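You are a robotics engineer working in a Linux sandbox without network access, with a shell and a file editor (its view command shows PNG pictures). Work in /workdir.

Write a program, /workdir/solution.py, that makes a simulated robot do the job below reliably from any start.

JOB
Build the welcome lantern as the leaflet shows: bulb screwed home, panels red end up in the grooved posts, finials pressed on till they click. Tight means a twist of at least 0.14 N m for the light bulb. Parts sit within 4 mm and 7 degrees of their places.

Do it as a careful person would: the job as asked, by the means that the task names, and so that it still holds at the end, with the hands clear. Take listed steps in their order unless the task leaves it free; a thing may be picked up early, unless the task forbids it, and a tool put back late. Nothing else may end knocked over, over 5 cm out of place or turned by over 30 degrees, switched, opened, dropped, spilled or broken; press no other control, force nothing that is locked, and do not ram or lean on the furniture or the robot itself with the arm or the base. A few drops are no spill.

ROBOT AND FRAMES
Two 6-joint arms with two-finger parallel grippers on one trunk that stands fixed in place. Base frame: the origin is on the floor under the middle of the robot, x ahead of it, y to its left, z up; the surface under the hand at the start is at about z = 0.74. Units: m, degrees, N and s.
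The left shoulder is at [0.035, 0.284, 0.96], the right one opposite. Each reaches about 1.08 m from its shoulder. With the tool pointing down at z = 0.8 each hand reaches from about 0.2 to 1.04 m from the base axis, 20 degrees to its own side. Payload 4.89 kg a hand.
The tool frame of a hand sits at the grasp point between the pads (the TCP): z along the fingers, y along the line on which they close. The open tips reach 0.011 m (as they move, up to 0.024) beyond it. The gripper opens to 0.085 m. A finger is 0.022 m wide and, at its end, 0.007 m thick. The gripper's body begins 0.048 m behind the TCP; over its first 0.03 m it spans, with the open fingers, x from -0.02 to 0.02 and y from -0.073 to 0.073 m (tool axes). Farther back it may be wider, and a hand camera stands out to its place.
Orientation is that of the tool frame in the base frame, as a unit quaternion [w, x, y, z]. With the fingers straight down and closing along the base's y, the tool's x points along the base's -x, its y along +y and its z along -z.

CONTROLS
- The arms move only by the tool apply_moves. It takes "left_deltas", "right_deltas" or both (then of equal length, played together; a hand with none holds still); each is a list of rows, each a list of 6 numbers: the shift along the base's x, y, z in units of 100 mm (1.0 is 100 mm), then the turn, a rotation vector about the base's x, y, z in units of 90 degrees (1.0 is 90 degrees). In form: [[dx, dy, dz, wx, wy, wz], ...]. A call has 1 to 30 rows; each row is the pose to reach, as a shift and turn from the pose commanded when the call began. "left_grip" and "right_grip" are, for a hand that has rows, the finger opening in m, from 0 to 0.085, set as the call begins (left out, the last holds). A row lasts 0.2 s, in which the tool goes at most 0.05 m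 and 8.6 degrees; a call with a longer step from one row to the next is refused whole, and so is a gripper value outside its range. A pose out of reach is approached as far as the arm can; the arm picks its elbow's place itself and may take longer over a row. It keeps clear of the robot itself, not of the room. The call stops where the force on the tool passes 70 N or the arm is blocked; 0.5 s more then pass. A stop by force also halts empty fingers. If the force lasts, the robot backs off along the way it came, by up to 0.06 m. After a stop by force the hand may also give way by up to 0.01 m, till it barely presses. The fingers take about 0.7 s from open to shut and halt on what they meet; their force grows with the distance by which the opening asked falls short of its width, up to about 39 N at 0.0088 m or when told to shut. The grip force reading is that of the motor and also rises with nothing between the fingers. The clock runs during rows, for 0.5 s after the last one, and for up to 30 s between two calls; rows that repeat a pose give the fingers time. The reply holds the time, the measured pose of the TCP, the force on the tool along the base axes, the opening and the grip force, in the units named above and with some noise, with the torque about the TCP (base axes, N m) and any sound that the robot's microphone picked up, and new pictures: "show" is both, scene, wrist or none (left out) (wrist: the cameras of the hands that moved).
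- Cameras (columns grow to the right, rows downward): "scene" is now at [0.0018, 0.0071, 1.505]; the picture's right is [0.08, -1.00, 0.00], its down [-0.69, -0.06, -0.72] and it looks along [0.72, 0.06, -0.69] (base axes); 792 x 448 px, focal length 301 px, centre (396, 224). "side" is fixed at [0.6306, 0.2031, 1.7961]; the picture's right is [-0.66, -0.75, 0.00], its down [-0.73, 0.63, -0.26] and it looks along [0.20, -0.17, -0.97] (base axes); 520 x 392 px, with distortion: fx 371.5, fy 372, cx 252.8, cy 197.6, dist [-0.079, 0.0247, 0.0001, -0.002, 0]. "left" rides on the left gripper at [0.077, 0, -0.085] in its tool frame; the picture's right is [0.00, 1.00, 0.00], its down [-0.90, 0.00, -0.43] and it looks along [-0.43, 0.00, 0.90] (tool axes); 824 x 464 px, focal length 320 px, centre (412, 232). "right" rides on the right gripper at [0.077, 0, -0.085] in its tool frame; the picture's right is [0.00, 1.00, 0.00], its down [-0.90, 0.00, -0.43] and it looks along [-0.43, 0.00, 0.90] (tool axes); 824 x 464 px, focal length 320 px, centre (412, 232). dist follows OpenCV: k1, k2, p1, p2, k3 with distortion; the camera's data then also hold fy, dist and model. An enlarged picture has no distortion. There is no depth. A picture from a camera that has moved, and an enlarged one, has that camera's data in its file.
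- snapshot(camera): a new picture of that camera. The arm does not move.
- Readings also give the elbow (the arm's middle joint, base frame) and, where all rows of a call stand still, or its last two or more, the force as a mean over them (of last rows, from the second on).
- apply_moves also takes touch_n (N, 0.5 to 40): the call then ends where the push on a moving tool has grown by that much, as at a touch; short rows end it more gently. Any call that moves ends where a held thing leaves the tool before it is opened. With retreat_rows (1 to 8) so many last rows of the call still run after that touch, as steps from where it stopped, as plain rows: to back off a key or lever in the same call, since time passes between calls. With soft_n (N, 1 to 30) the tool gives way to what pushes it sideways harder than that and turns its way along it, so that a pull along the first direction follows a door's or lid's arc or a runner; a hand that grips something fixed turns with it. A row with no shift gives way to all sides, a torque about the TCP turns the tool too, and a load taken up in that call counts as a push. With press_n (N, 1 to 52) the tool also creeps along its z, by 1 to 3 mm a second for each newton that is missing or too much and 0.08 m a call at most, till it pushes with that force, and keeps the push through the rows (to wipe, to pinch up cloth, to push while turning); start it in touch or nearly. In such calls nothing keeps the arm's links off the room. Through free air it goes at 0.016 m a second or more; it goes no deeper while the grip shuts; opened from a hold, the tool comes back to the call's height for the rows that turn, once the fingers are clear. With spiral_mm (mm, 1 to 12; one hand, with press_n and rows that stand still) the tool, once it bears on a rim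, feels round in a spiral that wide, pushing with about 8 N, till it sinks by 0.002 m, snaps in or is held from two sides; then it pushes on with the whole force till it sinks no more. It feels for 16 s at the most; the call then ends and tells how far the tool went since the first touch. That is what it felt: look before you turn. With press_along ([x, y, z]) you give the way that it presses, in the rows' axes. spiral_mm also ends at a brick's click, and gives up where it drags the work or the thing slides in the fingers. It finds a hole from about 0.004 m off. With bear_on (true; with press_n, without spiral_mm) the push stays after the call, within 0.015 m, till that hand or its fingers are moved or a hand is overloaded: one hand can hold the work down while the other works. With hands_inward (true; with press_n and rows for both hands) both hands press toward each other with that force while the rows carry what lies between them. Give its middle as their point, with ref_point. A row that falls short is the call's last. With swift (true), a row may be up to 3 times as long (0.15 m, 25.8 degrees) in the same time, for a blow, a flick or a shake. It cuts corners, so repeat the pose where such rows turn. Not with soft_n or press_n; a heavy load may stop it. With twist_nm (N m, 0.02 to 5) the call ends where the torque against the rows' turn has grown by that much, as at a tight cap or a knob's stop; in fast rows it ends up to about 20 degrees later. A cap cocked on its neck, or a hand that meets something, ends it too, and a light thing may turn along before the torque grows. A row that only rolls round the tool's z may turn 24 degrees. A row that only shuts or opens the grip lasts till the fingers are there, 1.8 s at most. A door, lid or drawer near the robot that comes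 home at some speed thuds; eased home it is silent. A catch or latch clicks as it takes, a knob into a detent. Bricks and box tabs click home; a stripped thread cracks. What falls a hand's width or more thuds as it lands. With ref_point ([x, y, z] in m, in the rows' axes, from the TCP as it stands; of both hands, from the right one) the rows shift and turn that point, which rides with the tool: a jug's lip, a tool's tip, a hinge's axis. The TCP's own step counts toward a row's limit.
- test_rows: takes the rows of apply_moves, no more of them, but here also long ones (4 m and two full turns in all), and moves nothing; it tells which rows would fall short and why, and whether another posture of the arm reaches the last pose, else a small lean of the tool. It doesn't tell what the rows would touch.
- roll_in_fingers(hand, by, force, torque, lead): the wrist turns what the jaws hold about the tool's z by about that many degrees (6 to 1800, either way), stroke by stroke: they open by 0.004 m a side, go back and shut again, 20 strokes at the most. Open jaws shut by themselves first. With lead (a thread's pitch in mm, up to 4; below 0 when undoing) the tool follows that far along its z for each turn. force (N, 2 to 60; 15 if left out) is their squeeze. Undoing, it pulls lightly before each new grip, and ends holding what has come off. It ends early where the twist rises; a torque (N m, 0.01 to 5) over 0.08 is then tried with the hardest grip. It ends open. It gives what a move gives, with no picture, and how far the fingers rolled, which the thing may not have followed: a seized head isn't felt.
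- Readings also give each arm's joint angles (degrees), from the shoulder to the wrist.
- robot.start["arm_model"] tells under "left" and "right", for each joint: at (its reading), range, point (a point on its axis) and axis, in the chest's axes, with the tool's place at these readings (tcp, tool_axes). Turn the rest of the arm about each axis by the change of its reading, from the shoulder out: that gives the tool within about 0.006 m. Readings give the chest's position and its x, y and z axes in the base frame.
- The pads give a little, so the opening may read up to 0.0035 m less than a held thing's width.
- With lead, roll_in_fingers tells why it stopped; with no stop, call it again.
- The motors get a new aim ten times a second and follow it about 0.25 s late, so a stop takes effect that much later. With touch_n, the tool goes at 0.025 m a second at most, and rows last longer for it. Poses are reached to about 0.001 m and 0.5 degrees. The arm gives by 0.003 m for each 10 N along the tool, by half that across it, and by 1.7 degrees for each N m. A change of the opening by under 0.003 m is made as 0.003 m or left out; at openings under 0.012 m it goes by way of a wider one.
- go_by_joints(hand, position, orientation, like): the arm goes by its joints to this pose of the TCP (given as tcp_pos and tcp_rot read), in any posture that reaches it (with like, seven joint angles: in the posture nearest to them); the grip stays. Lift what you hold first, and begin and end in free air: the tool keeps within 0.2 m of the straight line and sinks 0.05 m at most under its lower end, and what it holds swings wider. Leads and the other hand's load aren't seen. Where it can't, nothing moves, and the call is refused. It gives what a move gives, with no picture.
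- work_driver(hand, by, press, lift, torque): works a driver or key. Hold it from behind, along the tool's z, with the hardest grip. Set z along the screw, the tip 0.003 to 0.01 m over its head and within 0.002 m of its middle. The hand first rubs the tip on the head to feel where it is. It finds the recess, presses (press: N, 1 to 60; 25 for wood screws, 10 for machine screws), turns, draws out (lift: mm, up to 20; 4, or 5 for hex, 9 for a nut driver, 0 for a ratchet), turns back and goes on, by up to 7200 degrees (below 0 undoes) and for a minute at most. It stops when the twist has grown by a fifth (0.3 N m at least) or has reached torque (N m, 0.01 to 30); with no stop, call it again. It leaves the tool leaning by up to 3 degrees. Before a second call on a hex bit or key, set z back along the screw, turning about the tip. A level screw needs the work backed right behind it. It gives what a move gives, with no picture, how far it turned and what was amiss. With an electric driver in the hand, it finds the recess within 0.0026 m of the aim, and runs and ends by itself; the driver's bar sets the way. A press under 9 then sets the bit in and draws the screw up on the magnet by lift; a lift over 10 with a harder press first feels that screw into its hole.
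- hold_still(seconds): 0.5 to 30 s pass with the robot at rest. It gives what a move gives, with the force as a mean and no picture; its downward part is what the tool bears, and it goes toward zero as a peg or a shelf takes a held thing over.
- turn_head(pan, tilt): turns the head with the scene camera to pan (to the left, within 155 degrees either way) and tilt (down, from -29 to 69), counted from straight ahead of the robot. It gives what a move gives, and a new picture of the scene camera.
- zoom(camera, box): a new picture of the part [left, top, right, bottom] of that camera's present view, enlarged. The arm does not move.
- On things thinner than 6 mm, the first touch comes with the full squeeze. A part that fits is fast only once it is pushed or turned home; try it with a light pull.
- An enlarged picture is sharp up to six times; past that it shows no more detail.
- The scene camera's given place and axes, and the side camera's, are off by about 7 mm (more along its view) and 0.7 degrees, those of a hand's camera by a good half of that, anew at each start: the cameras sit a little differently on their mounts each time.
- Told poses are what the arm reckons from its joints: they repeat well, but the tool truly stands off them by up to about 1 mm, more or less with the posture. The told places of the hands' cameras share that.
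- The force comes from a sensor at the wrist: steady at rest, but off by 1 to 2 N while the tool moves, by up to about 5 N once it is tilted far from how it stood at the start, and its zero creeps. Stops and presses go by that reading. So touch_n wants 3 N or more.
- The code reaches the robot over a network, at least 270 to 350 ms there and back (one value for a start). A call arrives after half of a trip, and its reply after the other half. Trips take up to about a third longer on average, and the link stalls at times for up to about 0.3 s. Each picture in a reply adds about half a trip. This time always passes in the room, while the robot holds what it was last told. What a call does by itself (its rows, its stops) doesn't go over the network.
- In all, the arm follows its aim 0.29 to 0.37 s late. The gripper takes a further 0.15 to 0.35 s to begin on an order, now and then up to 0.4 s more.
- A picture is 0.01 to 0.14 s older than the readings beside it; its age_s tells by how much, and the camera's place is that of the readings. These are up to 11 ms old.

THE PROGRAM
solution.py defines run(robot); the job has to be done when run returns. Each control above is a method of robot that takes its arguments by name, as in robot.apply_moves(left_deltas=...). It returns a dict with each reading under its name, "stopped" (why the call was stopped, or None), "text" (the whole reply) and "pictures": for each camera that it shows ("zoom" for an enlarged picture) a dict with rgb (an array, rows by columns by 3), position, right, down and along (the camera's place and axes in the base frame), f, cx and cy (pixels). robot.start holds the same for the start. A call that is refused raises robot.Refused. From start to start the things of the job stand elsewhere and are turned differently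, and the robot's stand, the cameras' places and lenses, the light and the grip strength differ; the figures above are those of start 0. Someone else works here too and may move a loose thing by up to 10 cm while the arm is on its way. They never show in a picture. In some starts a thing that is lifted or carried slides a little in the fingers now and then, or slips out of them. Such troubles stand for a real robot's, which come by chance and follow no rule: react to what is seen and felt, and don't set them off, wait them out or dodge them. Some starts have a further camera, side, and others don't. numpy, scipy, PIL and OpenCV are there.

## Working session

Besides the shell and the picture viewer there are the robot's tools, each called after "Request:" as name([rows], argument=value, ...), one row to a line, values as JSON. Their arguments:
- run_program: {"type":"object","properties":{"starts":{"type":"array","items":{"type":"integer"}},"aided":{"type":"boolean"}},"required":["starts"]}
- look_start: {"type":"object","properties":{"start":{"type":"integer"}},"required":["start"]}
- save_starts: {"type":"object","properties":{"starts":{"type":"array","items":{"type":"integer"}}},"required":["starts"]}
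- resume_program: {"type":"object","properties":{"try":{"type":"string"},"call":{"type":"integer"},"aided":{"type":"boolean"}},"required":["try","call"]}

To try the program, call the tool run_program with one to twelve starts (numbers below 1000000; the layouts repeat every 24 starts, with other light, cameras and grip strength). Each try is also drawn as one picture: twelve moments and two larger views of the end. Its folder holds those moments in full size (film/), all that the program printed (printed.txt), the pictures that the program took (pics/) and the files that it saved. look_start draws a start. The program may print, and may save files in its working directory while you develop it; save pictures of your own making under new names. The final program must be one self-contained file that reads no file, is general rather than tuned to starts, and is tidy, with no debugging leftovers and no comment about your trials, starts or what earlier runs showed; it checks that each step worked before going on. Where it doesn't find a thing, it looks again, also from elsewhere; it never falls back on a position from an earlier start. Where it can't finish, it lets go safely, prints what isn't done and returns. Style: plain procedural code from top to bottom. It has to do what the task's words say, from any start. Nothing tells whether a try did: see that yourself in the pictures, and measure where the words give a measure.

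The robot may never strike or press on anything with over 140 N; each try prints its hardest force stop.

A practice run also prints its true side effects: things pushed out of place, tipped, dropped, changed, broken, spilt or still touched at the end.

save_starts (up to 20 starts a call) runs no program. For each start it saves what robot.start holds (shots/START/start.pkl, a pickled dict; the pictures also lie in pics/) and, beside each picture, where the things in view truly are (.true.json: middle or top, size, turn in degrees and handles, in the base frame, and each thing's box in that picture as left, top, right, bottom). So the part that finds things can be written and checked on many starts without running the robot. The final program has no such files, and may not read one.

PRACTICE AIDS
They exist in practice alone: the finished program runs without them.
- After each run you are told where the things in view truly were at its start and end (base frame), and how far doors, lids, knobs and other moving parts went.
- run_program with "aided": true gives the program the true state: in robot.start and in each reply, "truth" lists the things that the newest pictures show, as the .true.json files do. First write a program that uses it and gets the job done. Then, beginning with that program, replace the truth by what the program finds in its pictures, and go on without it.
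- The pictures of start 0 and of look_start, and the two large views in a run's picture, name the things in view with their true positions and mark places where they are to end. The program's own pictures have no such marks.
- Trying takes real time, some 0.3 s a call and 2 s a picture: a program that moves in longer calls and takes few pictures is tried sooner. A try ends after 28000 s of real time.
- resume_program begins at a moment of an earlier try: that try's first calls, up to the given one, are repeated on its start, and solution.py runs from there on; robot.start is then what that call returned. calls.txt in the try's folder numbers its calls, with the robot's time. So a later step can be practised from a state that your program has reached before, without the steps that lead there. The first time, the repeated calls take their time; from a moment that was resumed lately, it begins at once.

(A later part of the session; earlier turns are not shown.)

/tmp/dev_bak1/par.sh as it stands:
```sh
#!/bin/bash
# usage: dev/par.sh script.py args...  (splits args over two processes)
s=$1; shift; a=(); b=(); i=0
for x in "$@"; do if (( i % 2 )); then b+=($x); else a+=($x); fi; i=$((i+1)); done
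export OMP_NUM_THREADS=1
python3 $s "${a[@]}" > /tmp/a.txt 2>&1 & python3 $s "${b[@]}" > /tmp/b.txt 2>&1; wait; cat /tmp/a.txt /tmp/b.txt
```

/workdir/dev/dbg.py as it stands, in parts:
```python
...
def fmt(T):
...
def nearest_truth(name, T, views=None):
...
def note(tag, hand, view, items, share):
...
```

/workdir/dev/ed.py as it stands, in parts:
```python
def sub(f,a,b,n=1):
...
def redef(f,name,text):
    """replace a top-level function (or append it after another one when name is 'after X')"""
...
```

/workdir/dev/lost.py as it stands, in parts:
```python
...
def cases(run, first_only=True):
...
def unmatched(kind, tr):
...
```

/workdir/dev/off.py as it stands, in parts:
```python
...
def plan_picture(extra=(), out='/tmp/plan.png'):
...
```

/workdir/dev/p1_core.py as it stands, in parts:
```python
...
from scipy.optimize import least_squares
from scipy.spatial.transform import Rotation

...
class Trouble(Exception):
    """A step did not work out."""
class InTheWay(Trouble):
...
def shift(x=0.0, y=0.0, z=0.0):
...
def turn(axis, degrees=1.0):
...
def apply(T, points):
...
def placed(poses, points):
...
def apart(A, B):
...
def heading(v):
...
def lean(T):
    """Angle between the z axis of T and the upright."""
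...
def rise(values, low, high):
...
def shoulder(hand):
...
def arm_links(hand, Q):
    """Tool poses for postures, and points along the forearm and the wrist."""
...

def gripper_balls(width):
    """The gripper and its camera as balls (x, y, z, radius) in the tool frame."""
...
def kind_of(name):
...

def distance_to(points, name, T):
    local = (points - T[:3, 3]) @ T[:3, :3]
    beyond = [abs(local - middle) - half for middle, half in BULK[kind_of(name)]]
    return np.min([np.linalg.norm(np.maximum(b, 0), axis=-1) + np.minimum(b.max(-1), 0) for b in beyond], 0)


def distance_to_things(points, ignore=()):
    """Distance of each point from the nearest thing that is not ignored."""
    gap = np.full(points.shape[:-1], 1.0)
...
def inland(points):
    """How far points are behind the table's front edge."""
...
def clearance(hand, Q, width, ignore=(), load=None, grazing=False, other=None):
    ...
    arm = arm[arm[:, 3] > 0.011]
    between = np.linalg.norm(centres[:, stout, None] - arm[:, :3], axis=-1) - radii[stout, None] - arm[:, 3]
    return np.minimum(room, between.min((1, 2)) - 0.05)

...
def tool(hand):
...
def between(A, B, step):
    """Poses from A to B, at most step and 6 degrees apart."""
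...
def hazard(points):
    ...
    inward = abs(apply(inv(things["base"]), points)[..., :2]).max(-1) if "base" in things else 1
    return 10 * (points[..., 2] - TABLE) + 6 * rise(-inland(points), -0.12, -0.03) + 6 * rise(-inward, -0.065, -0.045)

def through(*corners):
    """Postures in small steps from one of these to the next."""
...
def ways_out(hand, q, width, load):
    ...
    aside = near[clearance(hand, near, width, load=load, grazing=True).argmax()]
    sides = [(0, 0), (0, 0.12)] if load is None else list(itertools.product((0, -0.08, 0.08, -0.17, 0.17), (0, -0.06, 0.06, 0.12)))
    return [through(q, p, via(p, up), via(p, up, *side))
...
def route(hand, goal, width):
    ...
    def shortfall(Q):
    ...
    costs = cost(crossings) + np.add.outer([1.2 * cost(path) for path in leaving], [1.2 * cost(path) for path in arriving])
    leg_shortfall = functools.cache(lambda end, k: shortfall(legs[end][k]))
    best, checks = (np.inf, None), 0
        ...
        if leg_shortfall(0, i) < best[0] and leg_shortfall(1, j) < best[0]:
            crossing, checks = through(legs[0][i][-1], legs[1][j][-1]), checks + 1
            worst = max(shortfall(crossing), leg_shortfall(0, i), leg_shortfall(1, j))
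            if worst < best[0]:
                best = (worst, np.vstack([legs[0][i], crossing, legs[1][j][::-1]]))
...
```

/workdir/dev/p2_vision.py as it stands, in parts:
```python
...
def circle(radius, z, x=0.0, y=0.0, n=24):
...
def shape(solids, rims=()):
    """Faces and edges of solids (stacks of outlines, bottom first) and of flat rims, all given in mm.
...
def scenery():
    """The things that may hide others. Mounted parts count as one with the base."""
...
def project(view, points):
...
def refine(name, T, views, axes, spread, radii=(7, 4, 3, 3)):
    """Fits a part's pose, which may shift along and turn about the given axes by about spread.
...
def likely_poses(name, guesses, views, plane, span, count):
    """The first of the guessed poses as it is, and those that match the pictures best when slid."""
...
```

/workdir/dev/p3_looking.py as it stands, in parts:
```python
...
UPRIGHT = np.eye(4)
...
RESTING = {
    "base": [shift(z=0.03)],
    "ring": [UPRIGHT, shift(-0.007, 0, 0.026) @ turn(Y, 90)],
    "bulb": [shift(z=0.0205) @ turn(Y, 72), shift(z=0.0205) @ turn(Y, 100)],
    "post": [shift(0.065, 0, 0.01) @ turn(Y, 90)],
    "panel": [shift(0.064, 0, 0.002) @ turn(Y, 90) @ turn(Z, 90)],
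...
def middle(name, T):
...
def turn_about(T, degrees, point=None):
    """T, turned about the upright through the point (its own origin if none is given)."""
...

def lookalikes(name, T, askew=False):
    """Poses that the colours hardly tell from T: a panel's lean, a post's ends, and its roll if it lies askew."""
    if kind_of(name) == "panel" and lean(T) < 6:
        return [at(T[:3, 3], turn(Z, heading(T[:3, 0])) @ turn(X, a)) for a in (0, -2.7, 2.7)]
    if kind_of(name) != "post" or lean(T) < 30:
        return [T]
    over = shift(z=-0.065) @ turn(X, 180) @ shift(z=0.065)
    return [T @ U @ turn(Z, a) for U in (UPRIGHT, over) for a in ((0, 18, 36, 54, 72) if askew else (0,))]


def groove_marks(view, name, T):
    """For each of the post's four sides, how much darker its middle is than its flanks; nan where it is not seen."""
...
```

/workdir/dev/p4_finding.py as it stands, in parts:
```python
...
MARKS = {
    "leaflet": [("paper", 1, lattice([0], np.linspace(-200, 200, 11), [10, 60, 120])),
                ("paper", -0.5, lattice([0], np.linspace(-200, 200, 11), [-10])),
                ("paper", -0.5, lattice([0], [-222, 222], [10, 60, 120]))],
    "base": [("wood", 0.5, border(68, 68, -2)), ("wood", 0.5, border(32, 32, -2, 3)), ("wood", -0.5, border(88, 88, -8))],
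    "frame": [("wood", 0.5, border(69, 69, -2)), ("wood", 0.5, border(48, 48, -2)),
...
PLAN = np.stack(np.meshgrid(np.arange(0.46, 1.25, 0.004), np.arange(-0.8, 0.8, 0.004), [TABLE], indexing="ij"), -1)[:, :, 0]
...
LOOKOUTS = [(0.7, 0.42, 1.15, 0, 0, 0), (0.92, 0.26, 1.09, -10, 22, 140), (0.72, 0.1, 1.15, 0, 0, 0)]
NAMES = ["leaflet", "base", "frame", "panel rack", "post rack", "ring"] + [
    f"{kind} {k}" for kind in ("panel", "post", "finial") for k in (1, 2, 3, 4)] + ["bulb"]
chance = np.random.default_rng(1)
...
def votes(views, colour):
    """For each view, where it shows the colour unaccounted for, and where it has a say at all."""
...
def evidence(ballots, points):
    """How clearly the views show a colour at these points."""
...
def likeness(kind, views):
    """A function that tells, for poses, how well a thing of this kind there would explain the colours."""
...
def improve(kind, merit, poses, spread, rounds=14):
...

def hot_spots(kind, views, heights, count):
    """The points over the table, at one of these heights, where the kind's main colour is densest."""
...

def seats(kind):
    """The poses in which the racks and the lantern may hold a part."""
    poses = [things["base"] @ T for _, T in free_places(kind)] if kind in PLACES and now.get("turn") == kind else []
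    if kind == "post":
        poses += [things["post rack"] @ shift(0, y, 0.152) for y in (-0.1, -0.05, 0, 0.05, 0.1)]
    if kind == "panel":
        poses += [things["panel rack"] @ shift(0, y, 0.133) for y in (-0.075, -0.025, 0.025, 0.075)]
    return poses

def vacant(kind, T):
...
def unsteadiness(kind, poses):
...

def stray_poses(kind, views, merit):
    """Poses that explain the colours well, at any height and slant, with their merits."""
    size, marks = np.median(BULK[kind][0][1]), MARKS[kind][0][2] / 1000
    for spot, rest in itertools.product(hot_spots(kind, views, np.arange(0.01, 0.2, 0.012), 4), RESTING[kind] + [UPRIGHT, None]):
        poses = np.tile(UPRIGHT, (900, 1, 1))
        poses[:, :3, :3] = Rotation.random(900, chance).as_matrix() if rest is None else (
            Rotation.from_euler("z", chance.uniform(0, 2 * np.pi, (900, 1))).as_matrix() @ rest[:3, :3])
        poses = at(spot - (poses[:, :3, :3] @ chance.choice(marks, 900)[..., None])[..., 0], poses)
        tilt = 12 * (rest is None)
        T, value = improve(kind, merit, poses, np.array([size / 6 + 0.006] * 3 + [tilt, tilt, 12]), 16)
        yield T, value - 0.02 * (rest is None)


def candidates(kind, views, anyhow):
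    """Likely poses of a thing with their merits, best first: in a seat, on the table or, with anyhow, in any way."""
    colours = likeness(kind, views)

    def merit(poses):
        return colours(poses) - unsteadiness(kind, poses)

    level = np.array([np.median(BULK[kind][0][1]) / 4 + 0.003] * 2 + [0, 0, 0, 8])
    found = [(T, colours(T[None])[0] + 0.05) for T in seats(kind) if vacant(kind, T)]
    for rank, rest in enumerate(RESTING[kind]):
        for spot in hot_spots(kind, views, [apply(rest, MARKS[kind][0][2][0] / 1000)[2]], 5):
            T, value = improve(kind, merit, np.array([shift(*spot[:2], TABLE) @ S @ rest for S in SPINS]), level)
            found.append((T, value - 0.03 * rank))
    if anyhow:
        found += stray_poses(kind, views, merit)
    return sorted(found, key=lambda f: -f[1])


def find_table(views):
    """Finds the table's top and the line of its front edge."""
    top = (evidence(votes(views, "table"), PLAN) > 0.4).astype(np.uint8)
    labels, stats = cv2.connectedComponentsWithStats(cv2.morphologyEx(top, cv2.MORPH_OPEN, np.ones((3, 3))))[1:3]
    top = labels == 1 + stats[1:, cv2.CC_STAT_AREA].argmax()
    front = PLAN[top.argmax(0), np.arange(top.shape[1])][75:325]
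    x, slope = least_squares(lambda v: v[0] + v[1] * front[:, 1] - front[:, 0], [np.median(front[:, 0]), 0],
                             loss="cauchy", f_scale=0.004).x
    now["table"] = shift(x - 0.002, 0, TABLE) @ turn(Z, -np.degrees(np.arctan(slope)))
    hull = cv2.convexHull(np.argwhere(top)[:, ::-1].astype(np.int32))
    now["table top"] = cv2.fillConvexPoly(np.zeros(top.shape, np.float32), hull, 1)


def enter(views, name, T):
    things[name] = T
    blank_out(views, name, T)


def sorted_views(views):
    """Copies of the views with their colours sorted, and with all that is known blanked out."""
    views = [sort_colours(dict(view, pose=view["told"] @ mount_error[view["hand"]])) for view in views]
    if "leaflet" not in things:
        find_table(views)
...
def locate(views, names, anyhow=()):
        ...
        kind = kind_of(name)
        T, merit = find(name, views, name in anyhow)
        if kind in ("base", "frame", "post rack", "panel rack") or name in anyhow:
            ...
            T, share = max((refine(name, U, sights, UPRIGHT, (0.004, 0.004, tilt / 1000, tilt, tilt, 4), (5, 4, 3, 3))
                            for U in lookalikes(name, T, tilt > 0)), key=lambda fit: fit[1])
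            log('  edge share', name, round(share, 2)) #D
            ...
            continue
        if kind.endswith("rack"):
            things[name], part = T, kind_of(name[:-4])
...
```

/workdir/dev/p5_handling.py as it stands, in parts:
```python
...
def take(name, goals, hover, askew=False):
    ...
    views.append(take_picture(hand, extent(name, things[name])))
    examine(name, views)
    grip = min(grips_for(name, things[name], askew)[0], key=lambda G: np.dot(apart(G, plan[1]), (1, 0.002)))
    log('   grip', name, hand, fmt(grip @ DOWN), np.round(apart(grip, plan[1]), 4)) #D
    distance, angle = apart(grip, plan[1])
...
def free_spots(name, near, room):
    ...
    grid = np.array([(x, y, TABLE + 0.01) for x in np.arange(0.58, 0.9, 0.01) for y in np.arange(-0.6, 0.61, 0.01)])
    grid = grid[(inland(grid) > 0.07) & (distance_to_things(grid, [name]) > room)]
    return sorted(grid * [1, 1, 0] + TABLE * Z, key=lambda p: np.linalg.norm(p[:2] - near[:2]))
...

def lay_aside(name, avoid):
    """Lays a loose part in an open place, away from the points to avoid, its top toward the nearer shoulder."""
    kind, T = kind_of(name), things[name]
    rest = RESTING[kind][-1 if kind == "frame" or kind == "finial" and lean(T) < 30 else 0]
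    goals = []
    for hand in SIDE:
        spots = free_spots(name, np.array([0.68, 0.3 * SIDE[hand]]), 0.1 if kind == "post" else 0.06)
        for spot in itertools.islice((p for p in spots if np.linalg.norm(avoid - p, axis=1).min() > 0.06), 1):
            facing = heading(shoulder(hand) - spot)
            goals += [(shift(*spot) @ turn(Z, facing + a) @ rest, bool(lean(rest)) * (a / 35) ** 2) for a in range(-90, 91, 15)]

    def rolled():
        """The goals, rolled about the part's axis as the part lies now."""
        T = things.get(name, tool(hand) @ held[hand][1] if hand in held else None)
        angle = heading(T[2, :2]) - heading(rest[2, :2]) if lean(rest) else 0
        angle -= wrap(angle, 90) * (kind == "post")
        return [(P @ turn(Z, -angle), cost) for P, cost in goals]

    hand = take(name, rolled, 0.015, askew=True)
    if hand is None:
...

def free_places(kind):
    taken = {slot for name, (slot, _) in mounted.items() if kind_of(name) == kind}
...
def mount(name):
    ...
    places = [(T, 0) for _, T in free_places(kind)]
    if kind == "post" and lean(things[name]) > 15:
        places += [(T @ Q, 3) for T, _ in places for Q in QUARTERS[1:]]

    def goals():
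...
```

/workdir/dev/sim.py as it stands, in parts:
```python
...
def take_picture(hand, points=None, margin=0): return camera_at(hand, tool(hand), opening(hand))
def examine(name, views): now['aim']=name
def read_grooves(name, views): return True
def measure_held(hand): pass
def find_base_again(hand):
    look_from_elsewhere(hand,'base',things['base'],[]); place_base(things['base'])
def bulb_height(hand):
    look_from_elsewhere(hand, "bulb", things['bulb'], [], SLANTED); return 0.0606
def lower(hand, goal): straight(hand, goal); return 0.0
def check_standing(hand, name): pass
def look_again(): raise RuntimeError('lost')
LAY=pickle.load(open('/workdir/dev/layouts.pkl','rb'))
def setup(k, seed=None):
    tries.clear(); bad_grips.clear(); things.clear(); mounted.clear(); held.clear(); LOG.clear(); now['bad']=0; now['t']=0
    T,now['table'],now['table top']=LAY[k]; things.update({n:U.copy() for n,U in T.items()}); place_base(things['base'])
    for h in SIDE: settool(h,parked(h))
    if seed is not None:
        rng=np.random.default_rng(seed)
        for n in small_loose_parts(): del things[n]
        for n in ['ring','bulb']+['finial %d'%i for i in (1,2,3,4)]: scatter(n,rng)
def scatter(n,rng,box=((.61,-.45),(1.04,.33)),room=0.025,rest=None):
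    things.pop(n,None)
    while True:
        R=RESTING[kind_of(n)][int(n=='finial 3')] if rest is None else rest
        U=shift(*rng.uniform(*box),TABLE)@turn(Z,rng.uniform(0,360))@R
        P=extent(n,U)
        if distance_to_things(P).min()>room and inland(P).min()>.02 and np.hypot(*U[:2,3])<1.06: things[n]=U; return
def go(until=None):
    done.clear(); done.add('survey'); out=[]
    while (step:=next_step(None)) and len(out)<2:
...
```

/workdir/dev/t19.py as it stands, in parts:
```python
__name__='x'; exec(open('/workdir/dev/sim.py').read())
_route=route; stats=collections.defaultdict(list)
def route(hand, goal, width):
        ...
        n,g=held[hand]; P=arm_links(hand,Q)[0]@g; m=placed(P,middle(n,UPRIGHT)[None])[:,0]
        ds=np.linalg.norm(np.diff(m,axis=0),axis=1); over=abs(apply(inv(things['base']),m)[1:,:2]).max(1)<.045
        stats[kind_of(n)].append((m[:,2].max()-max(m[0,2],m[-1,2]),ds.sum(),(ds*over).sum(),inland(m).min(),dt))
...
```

```bash
cd /workdir && sed -i "s/inv(things\['base'\]),m)/inv(now['base was']),m)/" dev/t19.py && dev/par.sh dev/t19.py 0 1 2 3 4 5 6 7 8 9 10 11
```

```text
0 ok 75s
2 ok 59s
4 ok 61s
6 ok 80s
8 ok 75s
10 ok 70s
empty 583 rise,len,over,inland,t  mean [0.    0.    0.    0.    0.047] max [0.    0.    0.    0.    0.539] min inland 0.0
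base 6 rise,len,over,inland,t  mean [0.018 0.156 0.058 0.136 0.345] max [0.02  0.221 0.064 0.157 0.44 ] min inland 0.131
ring 7 rise,len,over,inland,t  mean [0.022 0.314 0.061 0.112 0.656] max [0.037 0.397 0.085 0.134 0.86 ] min inland 0.06
bulb 9 rise,len,over,inland,t  mean [0.026 0.472 0.041 0.117 4.836] max [ 0.05   0.598  0.075  0.157 14.936] min inland 0.088
post 24 rise,len,over,inland,t  mean [0.017 0.467 0.    0.126 3.227] max [ 0.02   0.73   0.     0.226 19.466] min inland -0.003
panel 24 rise,len,over,inland,t  mean [0.016 0.469 0.016 0.134 3.797] max [ 0.03   0.718  0.116  0.209 14.556] min inland 0.07
frame 6 rise,len,over,inland,t  mean [0.036 0.444 0.073 0.118 5.807] max [0.065 0.474 0.105 0.133 8.568] min inland 0.11
finial 33 rise,len,over,inland,t  mean [0.027 0.427 0.008 0.095 2.259] max [ 0.06   0.676  0.104  0.197 15.675] min inland 0.033
1 ok 85s
3 ok 105s
5 ok 56s
7 ok 60s
9 ok 72s
11 ok 82s
empty 585 rise,len,over,inland,t  mean [0.    0.    0.    0.    0.046] max [0.    0.    0.    0.    0.415] min inland 0.0
ring 8 rise,len,over,inland,t  mean [0.028 0.378 0.054 0.092 0.837] max [0.05  0.474 0.075 0.136 1.873] min inland 0.031
bulb 9 rise,len,over,inland,t  mean [0.024 0.457 0.038 0.117 4.736] max [ 0.05   0.557  0.075  0.143 17.242] min inland 0.078
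base 6 rise,len,over,inland,t  mean [0.022 0.184 0.06  0.13  0.426] max [0.03  0.254 0.063 0.136 0.726] min inland 0.126
post 24 rise,len,over,inland,t  mean [0.02  0.483 0.    0.123 4.6  ] max [ 0.05   0.902  0.     0.21  24.134] min inland -0.003
panel 24 rise,len,over,inland,t  mean [0.019 0.465 0.011 0.131 4.001] max [ 0.074  0.731  0.104  0.19  16.677] min inland 0.073
frame 6 rise,len,over,inland,t  mean [0.038 0.472 0.068 0.125 5.977] max [0.069 0.566 0.079 0.136 7.749] min inland 0.111
finial 32 rise,len,over,inland,t  mean [0.031 0.438 0.013 0.104 2.417] max [ 0.06   0.673  0.096  0.194 10.874] min inland 0.029
```

```bash
cd /workdir && python3 - <<'E'
import sys; sys.path.insert(0,'dev')
from ed import *
redef('p1','distance_to','''
def distance_to(points, name, T):
    """Distance of points from a thing at T; below zero inside it."""
    local = T[:3, :3].T @ points.reshape(-1, 3).T - (T[:3, 3] @ T[:3, :3])[:, None]
    beyond = [abs(local - np.c_[centre,]) - np.c_[half,] for centre, half in BULK[kind_of(name)]]
    gaps = [np.sqrt((np.maximum(b, 0) ** 2).sum(0)) + np.minimum(b.max(0), 0) for b in beyond]
    return np.min(gaps, 0).reshape(points.shape[:-1])
'''.replace("np.c_[centre,]","np.reshape(centre, (3, 1))").replace("np.c_[half,]","np.reshape(half, (3, 1))"))
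sub('p1','''    between = np.linalg.norm(centres[:, stout, None] - arm[:, :3], axis=-1) - radii[stout, None] - arm[:, 3]
    return np.minimum(room, between.min((1, 2)) - 0.05)''','''    gaps = (cdist(centres[:, stout].reshape(-1, 3), arm[:, :3]) - arm[:, 3]).min(1).reshape(len(Q), -1) - radii[stout]
    return np.minimum(room, gaps.min(1) - 0.05)''')
sub('p1','from scipy.spatial.transform','from scipy.spatial.distance import cdist\nfrom scipy.spatial.transform')
sub('p1','def gripper_balls(width):','@functools.cache\ndef gripper_balls(width):')
sub('p1','''    return 10 * (points[..., 2] - TABLE) + 6 * rise(-inland(points), -0.12, -0.03) + 6 * rise(-inward, -0.065, -0.045)''',
'''    return 10 * (points[..., 2] - TABLE) + 30 * rise(-inland(points), -0.14, 0) ** 2 + 6 * rise(-inward, -0.065, -0.045)''')
sub('p1','''list(itertools.product((0, -0.08, 0.08, -0.17, 0.17), (0, -0.06, 0.06, 0.12)))''','''list(itertools.product((0, -0.12, 0.12), (0, -0.08, 0.08)))''')
sub('p1','''            crossing, checks = through(legs[0][i][-1], legs[1][j][-1]), checks + 1
            worst = max(shortfall(crossing), leg_shortfall(0, i), leg_shortfall(1, j))
''','''            crossing = through(legs[0][i][-1], legs[1][j][-1])
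            worst = max(crossing_shortfall(tuple(crossing[0]), tuple(crossing[-1])), leg_shortfall(0, i), leg_shortfall(1, j))
''')
E
cat > /tmp/prof.py <<'E'
import sys,cProfile,pstats
sys.argv=['x','3']
src=open('/workdir/dev/t19.py').read()
cProfile.run(src,'/tmp/prof')
pstats.Stats('/tmp/prof').sort_stats('cumtime').print_stats(22)
E
python3 - <<'E'
import sys; sys.path.insert(0,'/workdir/dev')
from ed import *
sub('p1','''            crossing = through(legs[0][i][-1], legs[1][j][-1])
            worst = max(crossing_shortfall(tuple(crossing[0]), tuple(crossing[-1])), leg_shortfall(0, i), leg_shortfall(1, j))
''','''            crossing, checks = through(legs[0][i][-1], legs[1][j][-1]), checks + 1
            worst = max(shortfall(crossing[::2]), leg_shortfall(0, i), leg_shortfall(1, j))
''')
E
python3 /tmp/prof.py | cut -c1-150 | grep -v "^$" | head -44
```

```text
3 ok 27s
empty 103 rise,len,over,inland,t  mean [0.    0.    0.    0.    0.029] max [0.   0.   0.   0.   0.09] min inland 0.0
ring 2 rise,len,over,inland,t  mean [0.035 0.35  0.036 0.106 0.215] max [0.05  0.395 0.072 0.106 0.226] min inland 0.106
base 1 rise,len,over,inland,t  mean [0.02  0.156 0.056 0.136 0.118] max [0.02  0.156 0.056 0.136 0.118] min inland 0.136
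bulb 2 rise,len,over,inland,t  mean [0.035 0.583 0.036 0.131 1.803] max [0.05  0.615 0.072 0.136 2.88 ] min inland 0.126
post 4 rise,len,over,inland,t  mean [0.053 0.453 0.021 0.136 0.822] max [0.15  0.674 0.083 0.2   2.562] min inland 0.072
panel 4 rise,len,over,inland,t  mean [0.029 0.549 0.015 0.136 0.777] max [0.074 0.732 0.06  0.19  1.617] min inland 0.082
frame 1 rise,len,over,inland,t  mean [0.069 0.48  0.054 0.136 0.833] max [0.069 0.48  0.054 0.136 0.833] min inland 0.136
finial 5 rise,len,over,inland,t  mean [0.026 0.511 0.    0.111 0.609] max [0.05  0.928 0.    0.18  1.67 ] min inland 0.072
Sun Jan  3 15:33:07 2027    /tmp/prof
         20130771 function calls (20113955 primitive calls) in 27.080 seconds
   Ordered by: cumulative time
   List reduced from 2642 to 22 due to restriction <22>
   ncalls  tottime  percall  cumtime  percall filename:lineno(function)
    525/1    0.007    0.000   27.081   27.081 {built-in method builtins.exec}
        1    0.001    0.001   26.537   26.537 <string>:49(go)
       17    0.001    0.000   24.165    1.421 /workdir/dev/p5_handling.py:321(mount)
      122    0.031    0.000   18.194    0.149 /workdir/dev/p1_core.py:424(travel)
      122    0.012    0.000   17.452    0.143 <string>:3(route)
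      122    0.077    0.001   17.433    0.143 /workdir/dev/p1_core.py:385(route)
     6705    0.438    0.000   13.758    0.002 /workdir/dev/p1_core.py:265(clearance)
       15    0.002    0.000   13.130    0.875 /workdir/dev/p5_handling.py:249(insert)
     5859    0.105    0.000   13.122    0.002 /workdir/dev/p1_core.py:396(shortfall)
     6712    0.234    0.000    9.297    0.001 /workdir/dev/p1_core.py:237(distance_to_things)
   128315    5.443    0.000    9.059    0.000 /workdir/dev/p1_core.py:229(distance_to)
       21    0.005    0.000    8.765    0.417 /workdir/dev/p5_handling.py:157(take)
       21    0.004    0.000    5.475    0.261 /workdir/dev/p3_looking.py:175(inspect)
       45    0.002    0.000    5.397    0.120 /workdir/dev/p3_looking.py:51(look_from_elsewhere)
        3    0.001    0.000    4.601    1.534 /workdir/dev/p5_handling.py:220(lay_aside)
    38476    0.010    0.000    4.573    0.000 {built-in method builtins.max}
    31993    3.350    0.000    4.337    0.000 /workdir/dev/p1_core.py:149(arm_links)
     2201    0.005    0.000    4.163    0.002 /workdir/dev/p3_looking.py:46(in_sight)
     2201    0.163    0.000    4.158    0.002 /workdir/dev/p2_vision.py:180(outline)
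     2201    0.341    0.000    3.690    0.002 /workdir/dev/p2_vision.py:164(hidden)
        4    0.000    0.000    3.465    0.866 /workdir/dev/p5_handling.py:206(set_down)
     1725    0.014    0.000    3.218    0.002 /workdir/dev/p3_looking.py:55(merit)
```

```bash
cd /workdir && python3 - <<'E'
import sys; sys.path.insert(0,'dev')
from ed import *
sub('p1','''    leg_shortfall = functools.cache''','''    if load is not None:
        lower_half = min(np.ptp(apply(T, load[:, :3])[:, 2]) for T in (tool(hand), goal)) / 2
        costs += 2 * (distance_to_things(crossings[:, :, 1:-1] - lower_half * Z) < 0.03).any(2)
    leg_shortfall = functools.cache''')
E
dev/par.sh dev/t19.py 0 1 2 3 4 5 6 7 8 9 10 11
```

```text
0 ok 14s
2 ok 13s
4 ok 13s
6 ok 15s
8 ok 14s
10 ok 14s
empty 583 rise,len,over,inland,t  mean [0.    0.    0.    0.    0.023] max [0.    0.    0.    0.    0.102] min inland 0.0
base 6 rise,len,over,inland,t  mean [0.018 0.161 0.06  0.136 0.175] max [0.02  0.221 0.066 0.157 0.19 ] min inland 0.131
ring 7 rise,len,over,inland,t  mean [0.024 0.329 0.065 0.112 0.198] max [0.037 0.413 0.082 0.134 0.217] min inland 0.06
bulb 9 rise,len,over,inland,t  mean [0.027 0.475 0.041 0.115 0.278] max [0.05  0.606 0.072 0.157 0.48 ] min inland 0.088
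post 24 rise,len,over,inland,t  mean [0.035 0.493 0.009 0.132 0.273] max [0.15  0.801 0.119 0.226 0.734] min inland 0.012
panel 24 rise,len,over,inland,t  mean [0.02  0.476 0.021 0.135 0.266] max [0.074 0.705 0.121 0.209 0.453] min inland 0.077
frame 6 rise,len,over,inland,t  mean [0.052 0.48  0.072 0.119 0.603] max [0.069 0.541 0.102 0.133 0.834] min inland 0.113
finial 33 rise,len,over,inland,t  mean [0.034 0.472 0.007 0.095 0.25 ] max [0.09  0.836 0.107 0.197 1.008] min inland 0.033
1 ok 15s
3 ok 15s
5 ok 13s
7 ok 13s
9 ok 13s
11 ok 17s
empty 585 rise,len,over,inland,t  mean [0.    0.    0.    0.    0.023] max [0.   0.   0.   0.   0.09] min inland 0.0
ring 8 rise,len,over,inland,t  mean [0.028 0.385 0.056 0.092 0.197] max [0.05  0.554 0.082 0.136 0.24 ] min inland 0.031
bulb 9 rise,len,over,inland,t  mean [0.026 0.478 0.038 0.116 0.284] max [0.05  0.615 0.072 0.143 0.595] min inland 0.078
base 6 rise,len,over,inland,t  mean [0.02  0.189 0.056 0.13  0.178] max [0.02  0.258 0.066 0.136 0.199] min inland 0.126
post 24 rise,len,over,inland,t  mean [0.037 0.499 0.011 0.126 0.36 ] max [0.15  0.949 0.091 0.21  1.171] min inland 0.018
panel 24 rise,len,over,inland,t  mean [0.027 0.483 0.021 0.129 0.285] max [0.074 0.732 0.104 0.19  0.551] min inland 0.073
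frame 6 rise,len,over,inland,t  mean [0.061 0.501 0.068 0.125 0.614] max [0.079 0.58  0.112 0.136 0.81 ] min inland 0.111
finial 32 rise,len,over,inland,t  mean [0.039 0.491 0.01  0.104 0.272] max [0.09  0.928 0.125 0.194 0.445] min inland 0.029
```

```bash
cd /workdir && cat > dev/t20.py <<'E'
__name__='x'; exec(open('/workdir/dev/sim.py').read())
_route=route; ims=[]
KIND=sys.argv[1]
def route(hand, goal, width):
    Q=_route(hand,goal,width)
    if hand in held and kind_of(held[hand][0])==KIND:
        n,g=held[hand]; P=arm_links(hand,Q)[0]@g; m=placed(P,middle(n,UPRIGHT)[None])[:,0]
        if inland(m).min()<.06 or m[:,2].max()-max(m[0,2],m[-1,2])>.08:
            im=plan_picture(); px=(np.c_[500-m[:,1]*800,520-(m[:,0]-.5)*800]).astype(np.int32)
            for p,z in zip(px,m[:,2]): cv2.circle(im,tuple(map(int,p)),2,(0,int(min(255,max(0,255-(z-m[0,2])*1500))),int(min(255,max(0,(z-m[0,2])*1500)))),-1)
            f=f'/tmp/r{len(ims)}.png'; cv2.imwrite(f,im[100:500,50:950]); ims.append(f)
    return Q
for a in sys.argv[2:]:
    setup(int(a)); go('panel 1' if KIND=='post' else None)
print(len(ims)); montage(ims[:9],'/tmp/m.png',3,0.6)
E
python3 dev/t20.py post 0 1 2 3 4 5 6 7
```

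```text
7
```

View /tmp/m.png

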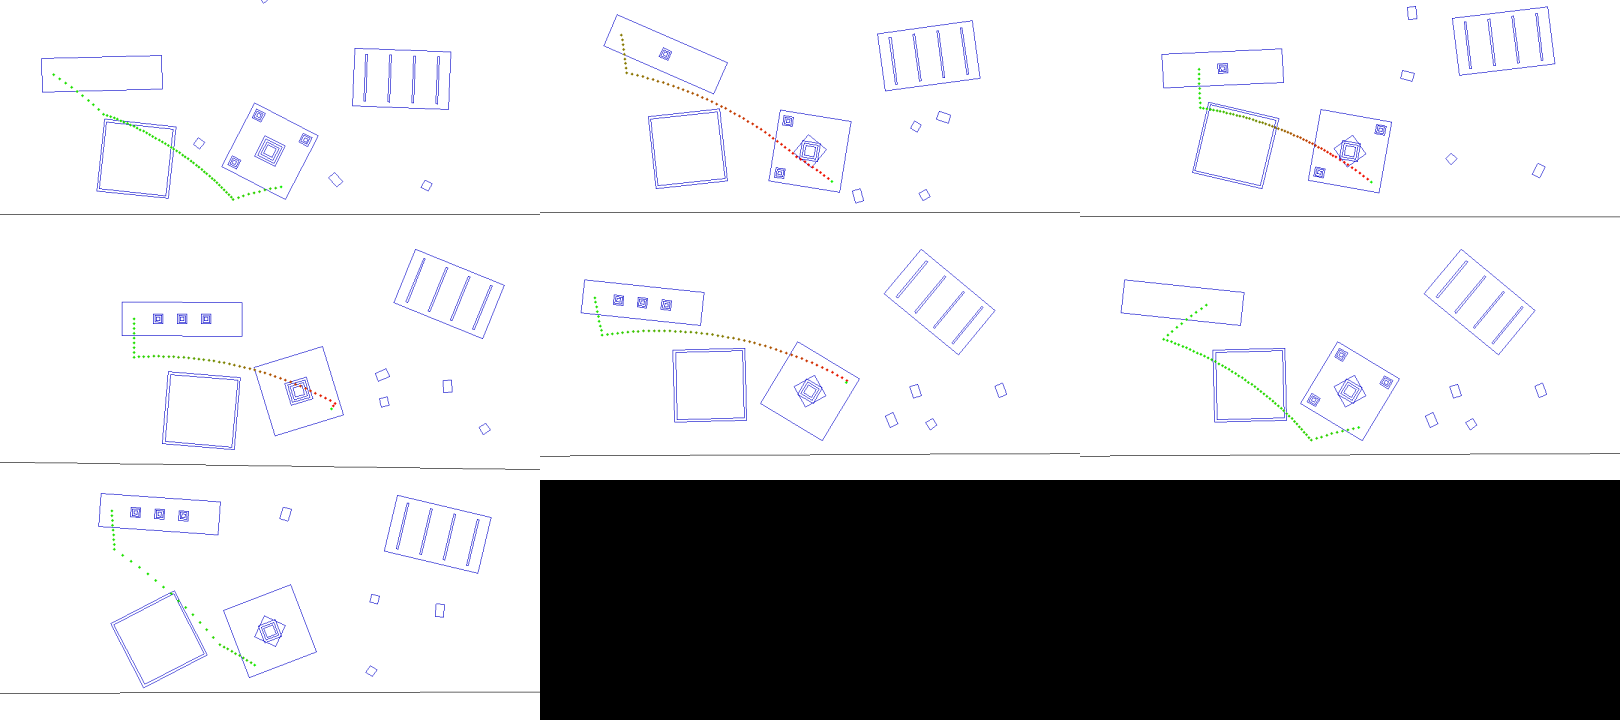

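```bash
cd /workdir && python3 - <<'E'
import sys; sys.path.insert(0,'dev')
from ed import *
sub('p5','''    if kind == "post" and lean(things[name]) > 15:
        places += [(T @ Q, 3) for T, _ in places for Q in QUARTERS[1:]]
''','''    if kind == "post":
        # The far corners come first, so that no post has to be carried over another.
        places = [(T, 15 * (0.7 - apart(things["base"] @ T, things["post rack"])[0])) for T, _ in places]
        places += [(T @ Q, cost + 3) for T, cost in places for Q in QUARTERS[1:] if lean(things[name]) > 15]
''')
# lay aside: any roll
s=open('dev/p5_handling.py').read()
i=s.index('def lay_aside'); j=s.index('def free_places')
s=s[:i]+'''def lay_aside(name, avoid):
    """Lays a loose part in an open place, away from the points to avoid, its top toward the nearer shoulder."""
    kind, T = kind_of(name), things[name]
    rest = RESTING[kind][-1 if kind == "frame" or kind == "finial" and lean(T) < 30 else 0]
    rolls = [UPRIGHT] if lean(rest) == 0 else QUARTERS if kind == "post" else SPINS
    goals = []
    for hand in SIDE:
        spots = free_spots(name, np.array([0.7, 0.3 * SIDE[hand]]), 0.1 if kind == "post" else 0.06)
        for spot in itertools.islice((p for p in spots if np.linalg.norm(avoid - p, axis=1).min() > 0.06), 1):
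            facing = heading(shoulder(hand) - spot)
            goals += [(shift(*spot) @ turn(Z, facing + a) @ rest @ S, bool(lean(rest)) * (a / 35) ** 2)
                      for a in range(-90, 91, 15) for S in rolls]
    hand = take(name, lambda: goals, 0.015, askew=True)
    if hand is None:
        raise Trouble(f"the {kind} is out of reach")
    set_down(hand, goals)


'''+s[j:]
open('dev/p5_handling.py','w').write(s)
sub('p5','(inland(grid) > 0.07)','(inland(grid) > (0.07 if name == "base" else 0.11))')
sub('p3','''"bulb": [shift(z=0.0205) @ turn(Y, 72), shift(z=0.0205) @ turn(Y, 100)],''','''"bulb": [shift(z=0.0205) @ turn(Y, a) for a in (72, 100, 180)],''')
redef('p3','lookalikes','''
def lookalikes(name, T, askew=False):
    """Poses that the colours hardly tell from T: a panel's lean, a post's ends and, with askew, its roll."""
    if kind_of(name) == "panel" and lean(T) < 6:
        return [at(T[:3, 3], turn(Z, heading(T[:3, 0])) @ turn(X, a)) for a in (0, -2.7, 2.7)]
    if kind_of(name) != "post":
        return [T]
    ends = [UPRIGHT] if lean(T) < 10 else [UPRIGHT, shift(z=-0.065) @ turn(X, 180) @ shift(z=0.065)]
    return [T @ U @ turn(Z, a) for U in ends for a in range(0, 90, 18 if askew else 90)]
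''')
redef('p3','examine','''
def examine(name, views):
    """Measures a loose part anew from all of these views. Tells whether they leave no doubt about its pose."""
    kind, T = kind_of(name), things[name]
    guesses = [turn_about(U, a, middle(name, T)) for U in lookalikes(name, T) for a in (0, -5, 5)]
    if kind in ("finial", "bulb") and len(views) < 3:
        guesses += [turn_about(T, a, middle(name, T)) for a in range(12, 360, 12)]
        spot = shift(*middle(name, T)[:2], TABLE)
        guesses += [spot @ turn(Z, a) @ R for R in RESTING[kind] for a in range(0, 360 if round(lean(R)) % 180 else 1, 12)]
    starts = likely_poses(name, guesses, views, (X, Y), 0.012, 5)
    T, share = max((refine(name, U, views, UPRIGHT, (0.004, 0.004, 0, 0, 0, 6), (12, 7, 4, 3, 3)) for U in starts),
                   key=lambda fit: fit[1])
    sure = len(views) > 1
    if sure:
        tried = [(T, (5, 3, 3))] + [(U, (16, 11, 7, 5, 3, 3)) for U in starts[:3]]
        U, better = max((refine(name, U, views, UPRIGHT, [0.004] * 3 + [12] * 3, radii) for U, radii in tried),
                        key=lambda fit: fit[1])
        T = U if better > share + 0.04 else T
        if kind == "post":
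            T, sure = read_grooves(name, T, views)
        share = refine(name, T, views[-1:], UPRIGHT, [0.0005] * 3 + [0] * 3, (4, 3))[1]
    note('examine ' + name, views[-1]['hand'], views[-1], [(name, T)], share) #D
    if share < (0.5 if sure else 0.25):
        doubted.append((name, things.pop(name)))
        raise Trouble(f"the {kind} is not where it was seen")
    things[name] = T
    return sure
''')
redef('p3','read_grooves','''
def read_grooves(name, T, views):
    """The post's pose, turned so that its x and y axes point out of the grooves; and whether that is clear."""
    marks = np.array([groove_marks(view, name, T) for view in views])
    said = np.nan_to_num(np.clip((marks - 0.17) / 0.14, -1, 1)).sum(0)
    x, y = said[0] - said[2], said[1] - said[3]
    log('      grooves', marks.round(2).tolist(), round(x, 2), round(y, 2)) #D
    return T @ turn(Z, heading(np.where([x < 0, y < 0], -1, 1)) - 45), min(abs(x), abs(y)) > 0.6
''')
sub('p3','''        examine(name, views)
        if len(views) > 1 and (kind_of(name) != "post" or read_grooves(name, views)):
            return views''','''        if examine(name, views):
            return views''')
s=open('dev/p4_finding.py').read()
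i=s.index('def hot_spots'); j=s.index('def seats')
s=s[:i]+'''def hot_spots(kind, colour, views, heights, count):
    """The points over the table, at one of these heights, where a colour of this kind is densest."""
    size = np.median(BULK[kind][0][1])
    ballots = votes(views, colour)
    density = [(evidence(ballots, PLAN + h * Z) - 0.25) * now["table top"] for h in heights]
    density = np.array([cv2.GaussianBlur(np.maximum(d, 0), (0, 0), size * 150) for d in density])
    spots = []
    for _ in range(count):
        level, row, column = np.unravel_index(density.argmax(), density.shape)
        spots.append(PLAN[row, column] + heights[level] * Z)
        density[:, np.linalg.norm(PLAN - PLAN[row, column], axis=2) < size + 0.03] = 0
    return spots


'''+s[j:]
open('dev/p4_finding.py','w').write(s)
redef('p4','stray_poses','''
def stray_poses(kind, views, merit):
    """Poses that explain the colours well, at any height and slant, with their merits."""
    size = np.median(BULK[kind][0][1])
    for colour, marks in {colour: points / 1000 for colour, weight, points in MARKS[kind] if weight > 0}.items():
        spots = hot_spots(kind, colour, views, np.arange(0.01, 0.2, 0.012), 3)
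        for spot, rest in itertools.product(spots, [RESTING[kind][0], UPRIGHT, None]):
            poses = np.tile(UPRIGHT, (900, 1, 1))
            poses[:, :3, :3] = Rotation.random(900, chance).as_matrix() if rest is None else (
                Rotation.from_euler("z", chance.uniform(0, 2 * np.pi, (900, 1))).as_matrix() @ rest[:3, :3])
            poses = at(spot - placed(poses, marks)[np.arange(900), chance.integers(len(marks), size=900)], poses)
            tilt = 12 * (rest is None)
            T, value = improve(kind, merit, poses, np.array([size / 6 + 0.006] * 3 + [tilt, tilt, 12]), 16)
            yield T, value - (0.05 if rest is None else 0.025), True
''')
redef('p4','candidates','''
def candidates(kind, views, anyhow):
    """Likely poses of a thing, best first, as (pose, merit, whether it rests otherwise than in a seat or on the table)."""
    colours = likeness(kind, views)

    def merit(poses):
        return colours(poses) - unsteadiness(kind, poses)

    level = np.array([np.median(BULK[kind][0][1]) / 4 + 0.003] * 2 + [0, 0, 0, 8])
    found = [(T, colours(T[None])[0] + 0.05, False) for T in seats(kind) if vacant(kind, T)]
    colour, _, marks = MARKS[kind][0]
    for rank, rest in enumerate(RESTING[kind]):
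        for spot in hot_spots(kind, colour, views, [apply(rest, marks[0] / 1000)[2]], 5):
            T, value = improve(kind, merit, np.array([shift(*spot[:2], TABLE) @ S @ rest for S in SPINS]), level)
            found.append((T, value - 0.03 * rank, False))
    if anyhow:
        found += stray_poses(kind, views, merit)
    return sorted(found, key=lambda f: -f[1])


def find(name, views, anyhow):
    """The likeliest pose of a thing, or None. For large things and lost ones the edges have a say beside the colours."""
    kind = kind_of(name)
    found = [f for f in candidates(kind, views, anyhow) if f[1] > 0.33]
    if not found or not anyhow and kind not in FURNISHINGS:
        if found: log('  found', name, fmt(found[0][0]), 'merit %.2f' % found[0][1], nearest_truth(name, found[0][0], views)) #D
        return found[0][0] if found else None
    sights, tested, best = [dict(view, around=scenery()) for view in views], [], (-1, None)
    for T, merit, askew in found:
        if any(apart(T, U)[0] < 0.006 and lean(inv(T) @ U) < 12 for U in tested):
            continue
        tested.append(T)
        spread = (0.004, 0.004, 0.004 * askew, 4 * askew, 4 * askew, 4)
        T, share = max((refine(name, U, sights, UPRIGHT, spread, (5, 4, 3, 3)) for U in lookalikes(name, T, askew)),
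                       key=lambda fit: fit[1])
        doubts = sum(np.linalg.norm(middle(name, T) - middle(other, U)) < 0.006 for other, U in doubted if kind_of(other) == kind)
        log('    cand', name, fmt(T), 'merit %.2f share %.2f' % (merit, share), doubts, nearest_truth(name, T, views)) #D
        best = max(best, (merit + share - 0.1 * doubts, T), key=lambda b: b[0])
        if len(tested) == (5 if anyhow else 1):
            break
    log('  found', name, fmt(best[1]), 'score %.2f' % best[0], nearest_truth(name, best[1], views)) #D
    return best[1]
''')
s=open('dev/p4_finding.py').read()
i=s.index('        T, merit = find(name, views, name in anyhow)'); j=s.index('        if kind.endswith("rack"):')
s=s[:i]+'''        T = find(name, views, name in anyhow)
        if T is None and kind not in PLACES:
            raise Trouble(f"the {kind} is not to be seen")
        if T is None:
            continue
'''+s[j:]
s=s.replace('''NAMES = ["leaflet", "base", "frame", "panel rack", "post rack", "ring"] + [''','''FURNISHINGS = ["base", "frame", "panel rack", "post rack"]
NAMES = ["leaflet", *FURNISHINGS, "ring"] + [''').replace('FURNISHINGS','LARGE_THINGS')
open('dev/p4_finding.py','w').write(s)
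E
cat > dev/t17.py <<'E'
exec(open('/workdir/dev/lost.py').read())
V=os.environ.get('V')
for a in sys.argv[1:]:
    run,*only=a.split(':')
    for g,state,files in cases(run):
        if only and str(g) not in only: continue
        vs,tr=setup(state,files); t0=time.time()
        lost=[n for n in NAMES if n not in things]
        name=lost[-1]; kind=kind_of(name); ts=unmatched(kind,tr); L=[]
        def log(*a): L.append(' '.join(map(str,a)))
        T=find(name,sorted_views(vs),True)
        t=min(ts,key=lambda t:np.linalg.norm(middle(kind,T)-t['centre'])) if ts and T is not None else None
        bad=t is None or np.linalg.norm(middle(kind,T)-t['centre'])>(.004 if kind!='bulb' else .017) or kind!='bulb' and min(abs(lean(T)-t['tilt']),abs(180-lean(T)-t['tilt'])+99*(kind in('post','finial')))>(6 if kind!='finial' else 15)
        print('BAD' if bad else 'ok ',run,g,L[-1] if L else None,'%.0fs'%(time.time()-t0),flush=True)
        if bad or V: print('     truth',[(np.round(t['centre'],3).tolist(),int(t['yaw']),t['tilt']) for t in ts]); print('\n'.join(L[:-1]))
E
dev/par.sh dev/t17.py $(cd runs; ls -d 024_*) | cut -c1-170
```

```text
BAD 024_start72 1   found bulb (0.646 0.406 0.770) yaw 21 lean 13>32 score 0.89 err [-8 -3  9] yaw -169 tilt 180 4s
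     truth [([0.651, 0.407, 0.747], -169, 180)]
    cand bulb (0.646 0.406 0.770) yaw 21 lean 13>32 merit 0.42 share 0.47 0 err [-8 -3  9] yaw -169 tilt 180
    cand bulb (0.645 0.405 0.765) yaw -120 lean 3>126 merit 0.41 share 0.47 0 err [-5 -3  4] yaw -169 tilt 180
ok  024_start74 1   found post 1 (0.738 0.190 0.750) yaw -151 lean 90>-151 score 1.72 err [0 0 0] yaw -60 tilt 90 6s
ok  024_start74 9   found post 3 (0.970 0.219 0.772) yaw 24 lean 91>-70 score 1.32 err [1 0 0] yaw 20 tilt 90 10s
ok  024_start76 1   found ring (0.719 -0.206 0.740) yaw -172 lean 0>0 score 1.70 err [ 1 -2  0] yaw 37 tilt 0 3s
ok  024_start76 2   found bulb (0.971 0.014 0.760) yaw 2 lean 72>2 score 1.51 err [-1  1  0] yaw 99 tilt 72 5s
ok  024_start76 3   found post 4 (0.952 -0.037 0.750) yaw -16 lean 90>-16 score 1.57 err [0 0 0] yaw -106 tilt 90 7s
ok  024_start76 4   found panel 2 (0.830 -0.101 0.772) yaw 13 lean 76>103 score 1.69 err [ 0 -1 -1] yaw 13 tilt 76 6s
ok  024_start76 8   found panel 4 (0.979 -0.156 0.742) yaw -17 lean 100>73 score 1.66 err [ 2 -1 -2] yaw -17 tilt 101 6s
ok  024_start78 2   found ring (0.743 -0.118 0.740) yaw -37 lean 0>0 score 1.76 err [0 0 0] yaw 18 tilt 180 3s
BAD 024_start78 3   found post 1 (0.736 0.033 0.915) yaw 147 lean 11>-129 score 1.14 err [8 9 1] yaw 142 tilt 0 15s
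     truth [([0.736, 0.033, 0.851], 142, 0)]
    cand post 1 (0.736 0.033 0.915) yaw 147 lean 11>-129 merit 0.56 share 0.58 0 err [8 9 1] yaw 142 tilt 0
    cand post 1 (0.730 0.049 0.932) yaw 37 lean 31>103 merit 0.50 share 0.43 0 err [  2 -16  26] yaw 142 tilt 0
    cand post 1 (0.732 0.039 0.918) yaw 39 lean 30>104 merit 0.50 share 0.45 0 err [  4 -26  12] yaw 142 tilt 0
    cand post 1 (0.747 -0.024 0.810) yaw 47 lean 149>-75 merit 0.49 share 0.43 0 err [  3 -25  14] yaw 142 tilt 0
    cand post 1 (0.732 0.034 0.900) yaw 21 lean 35>106 merit 0.46 share 0.43 0 err [  7 -34  -3] yaw 142 tilt 0
ok  024_start78 7   found post 2 (0.748 0.088 0.781) yaw -39 lean 89>42 score 1.16 err [2 0 1] yaw 84 tilt 90 15s
ok  024_start78 11   found post 3 (0.836 0.122 0.885) yaw -176 lean 0>34 score 1.42 err [-1  1  0] yaw -174 tilt 0 13s
ok  024_start78 13   found post 4 (0.747 0.087 0.780) yaw -50 lean 90>42 score 1.15 err [1 0 0] yaw 51 tilt 90 18s
ok  024_start80 5   found post 3 (0.646 0.152 0.752) yaw 100 lean 90>-170 score 1.63 err [-1 -1  2] yaw -79 tilt 90 8s
ok  024_start82 1   found bulb (0.920 0.023 0.755) yaw 147 lean 68>148 score 1.03 err [-1 -7  2] yaw 172 tilt 180 4s
ok  024_start73 1   found bulb (0.730 0.490 0.760) yaw 10 lean 72>10 score 1.38 err [-2 -1  0] yaw 125 tilt 72 4s
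ok  024_start73 3   found post 4 (0.781 0.012 0.915) yaw 25 lean 1>-113 score 1.45 err [0 2 0] yaw 111 tilt 0 16s
ok  024_start75 1   found post 1 (0.709 0.178 0.907) yaw -59 lean 0>159 score 1.34 err [1 0 0] yaw -154 tilt 0 7s
ok  024_start77 1   found bulb (0.825 0.044 0.760) yaw 25 lean 75>33 score 1.54 err [-1  0  1] yaw 118 tilt 72 5s
ok  024_start77 2   found panel 4 (0.939 0.091 0.742) yaw 114 lean 90>24 score 1.80 err [ 0 -1  0] yaw -66 tilt 90 7s
ok  024_start77 3   found frame (0.710 0.000 0.908) yaw -84 lean 0>0 score 1.27 err [ 0 -1  0] yaw -84 tilt 0 7s
BAD 024_start79 1   found bulb (0.661 0.094 0.770) yaw -128 lean 3>-173 score 0.91 err [-9 -2  9] yaw 65 tilt 180 4s
     truth [([0.671, 0.096, 0.746], 65, 180)]
    cand bulb (0.661 0.094 0.770) yaw -128 lean 3>-173 merit 0.40 share 0.51 0 err [-9 -2  9] yaw 65 tilt 180
    cand bulb (0.664 0.094 0.775) yaw -3 lean 15>1 merit 0.38 share 0.52 0 err [-11  -2  14] yaw 65 tilt 180
ok  024_start81 1   found finial 2 (0.774 0.041 0.748) yaw -77 lean 84>-77 score 1.66 err [0 1 1] yaw -154 tilt 82 3s
BAD 024_start81 2   found post 1 (0.792 0.108 0.756) yaw -165 lean 89>106 score 1.10 err [ 33 -61 -81] yaw -162 tilt 0 9s
     truth [([0.776, 0.108, 0.836], -162, 0)]
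    cand post 1 (0.787 0.112 0.750) yaw -72 lean 90>108 merit 0.56 share 0.51 0 err [ 31 -57 -86] yaw -162 tilt 0
    cand post 1 (0.799 0.114 0.750) yaw 11 lean 90>11 merit 0.54 share 0.41 0 err [-40  -7 -86] yaw -162 tilt 0
    cand post 1 (0.792 0.108 0.756) yaw -165 lean 89>106 merit 0.54 share 0.56 0 err [ 33 -61 -81] yaw -162 tilt 0
    cand post 1 (0.792 0.108 0.756) yaw -165 lean 89>106 merit 0.54 share 0.56 0 err [ 33 -61 -81] yaw -162 tilt 0
    cand post 1 (0.824 0.005 0.750) yaw -71 lean 90>-71 merit 0.54 share 0.50 0 err [ 27 -43 -86] yaw -162 tilt 0
ok  024_start81 6   found post 2 (0.776 0.108 0.900) yaw -166 lean 0>46 score 1.29 err [0 0 0] yaw -162 tilt 0 10s
ok  024_start83 1   found finial 3 (0.707 0.161 0.748) yaw -22 lean 84>-22 score 1.61 err [-1  0  1] yaw -86 tilt 81 3s
ok  024_start83 2   found ring (0.895 -0.011 0.740) yaw -83 lean 0>0 score 1.79 err [1 0 0] yaw 114 tilt 0 3s
ok  024_start83 3   found post 1 (0.889 0.074 0.749) yaw 63 lean 90>-30 score 1.67 err [ 0  0 -1] yaw 60 tilt 90 9s
ok  024_start83 4   found post 3 (0.889 0.403 0.908) yaw -16 lean 3>177 score 1.20 err [3 0 1] yaw -107 tilt 0 7s
```

```bash
cd /workdir && cat > dev/t21.py <<'E'
exec(open('/workdir/dev/lost.py').read())
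rows=[]
for run in ('024_start72','024_start79','024_start82'):
  for g,state,files in cases(run):
    vs,tr=setup(state,files); views=sorted_views(vs); t=unmatched('bulb',tr)[0]; P=np.array([*t['centre'][:2],.7605]); row=[];row2=[]
    T=at(P,turn(Y,180)); print(likeness('bulb',views)(T[None]),unsteadiness('bulb',T[None]))
    for v in views:
        u=project(v,P[None])[0]
        if (u>30).all() and (u<v['size']-30).all():
            c=lambda im: cv2.resize(im[int(u[1])-30:int(u[1])+30,int(u[0])-30:int(u[0])+30],None,fx=3,fy=3)
            row.append(c(v['rgb'][...,::-1])); row.append(c(np.dstack([v['colours']['white']*255]*3)))
    rows.append(np.hstack((row+[np.zeros((180,180,3))]*10)[:10]))
cv2.imwrite('/tmp/m.png',np.vstack(rows).astype(np.uint8))
E
python3 dev/t21.py
```

```text
[0.2580133] [0.]
[0.248958] [0.]
[0.26480806] [0.]
```

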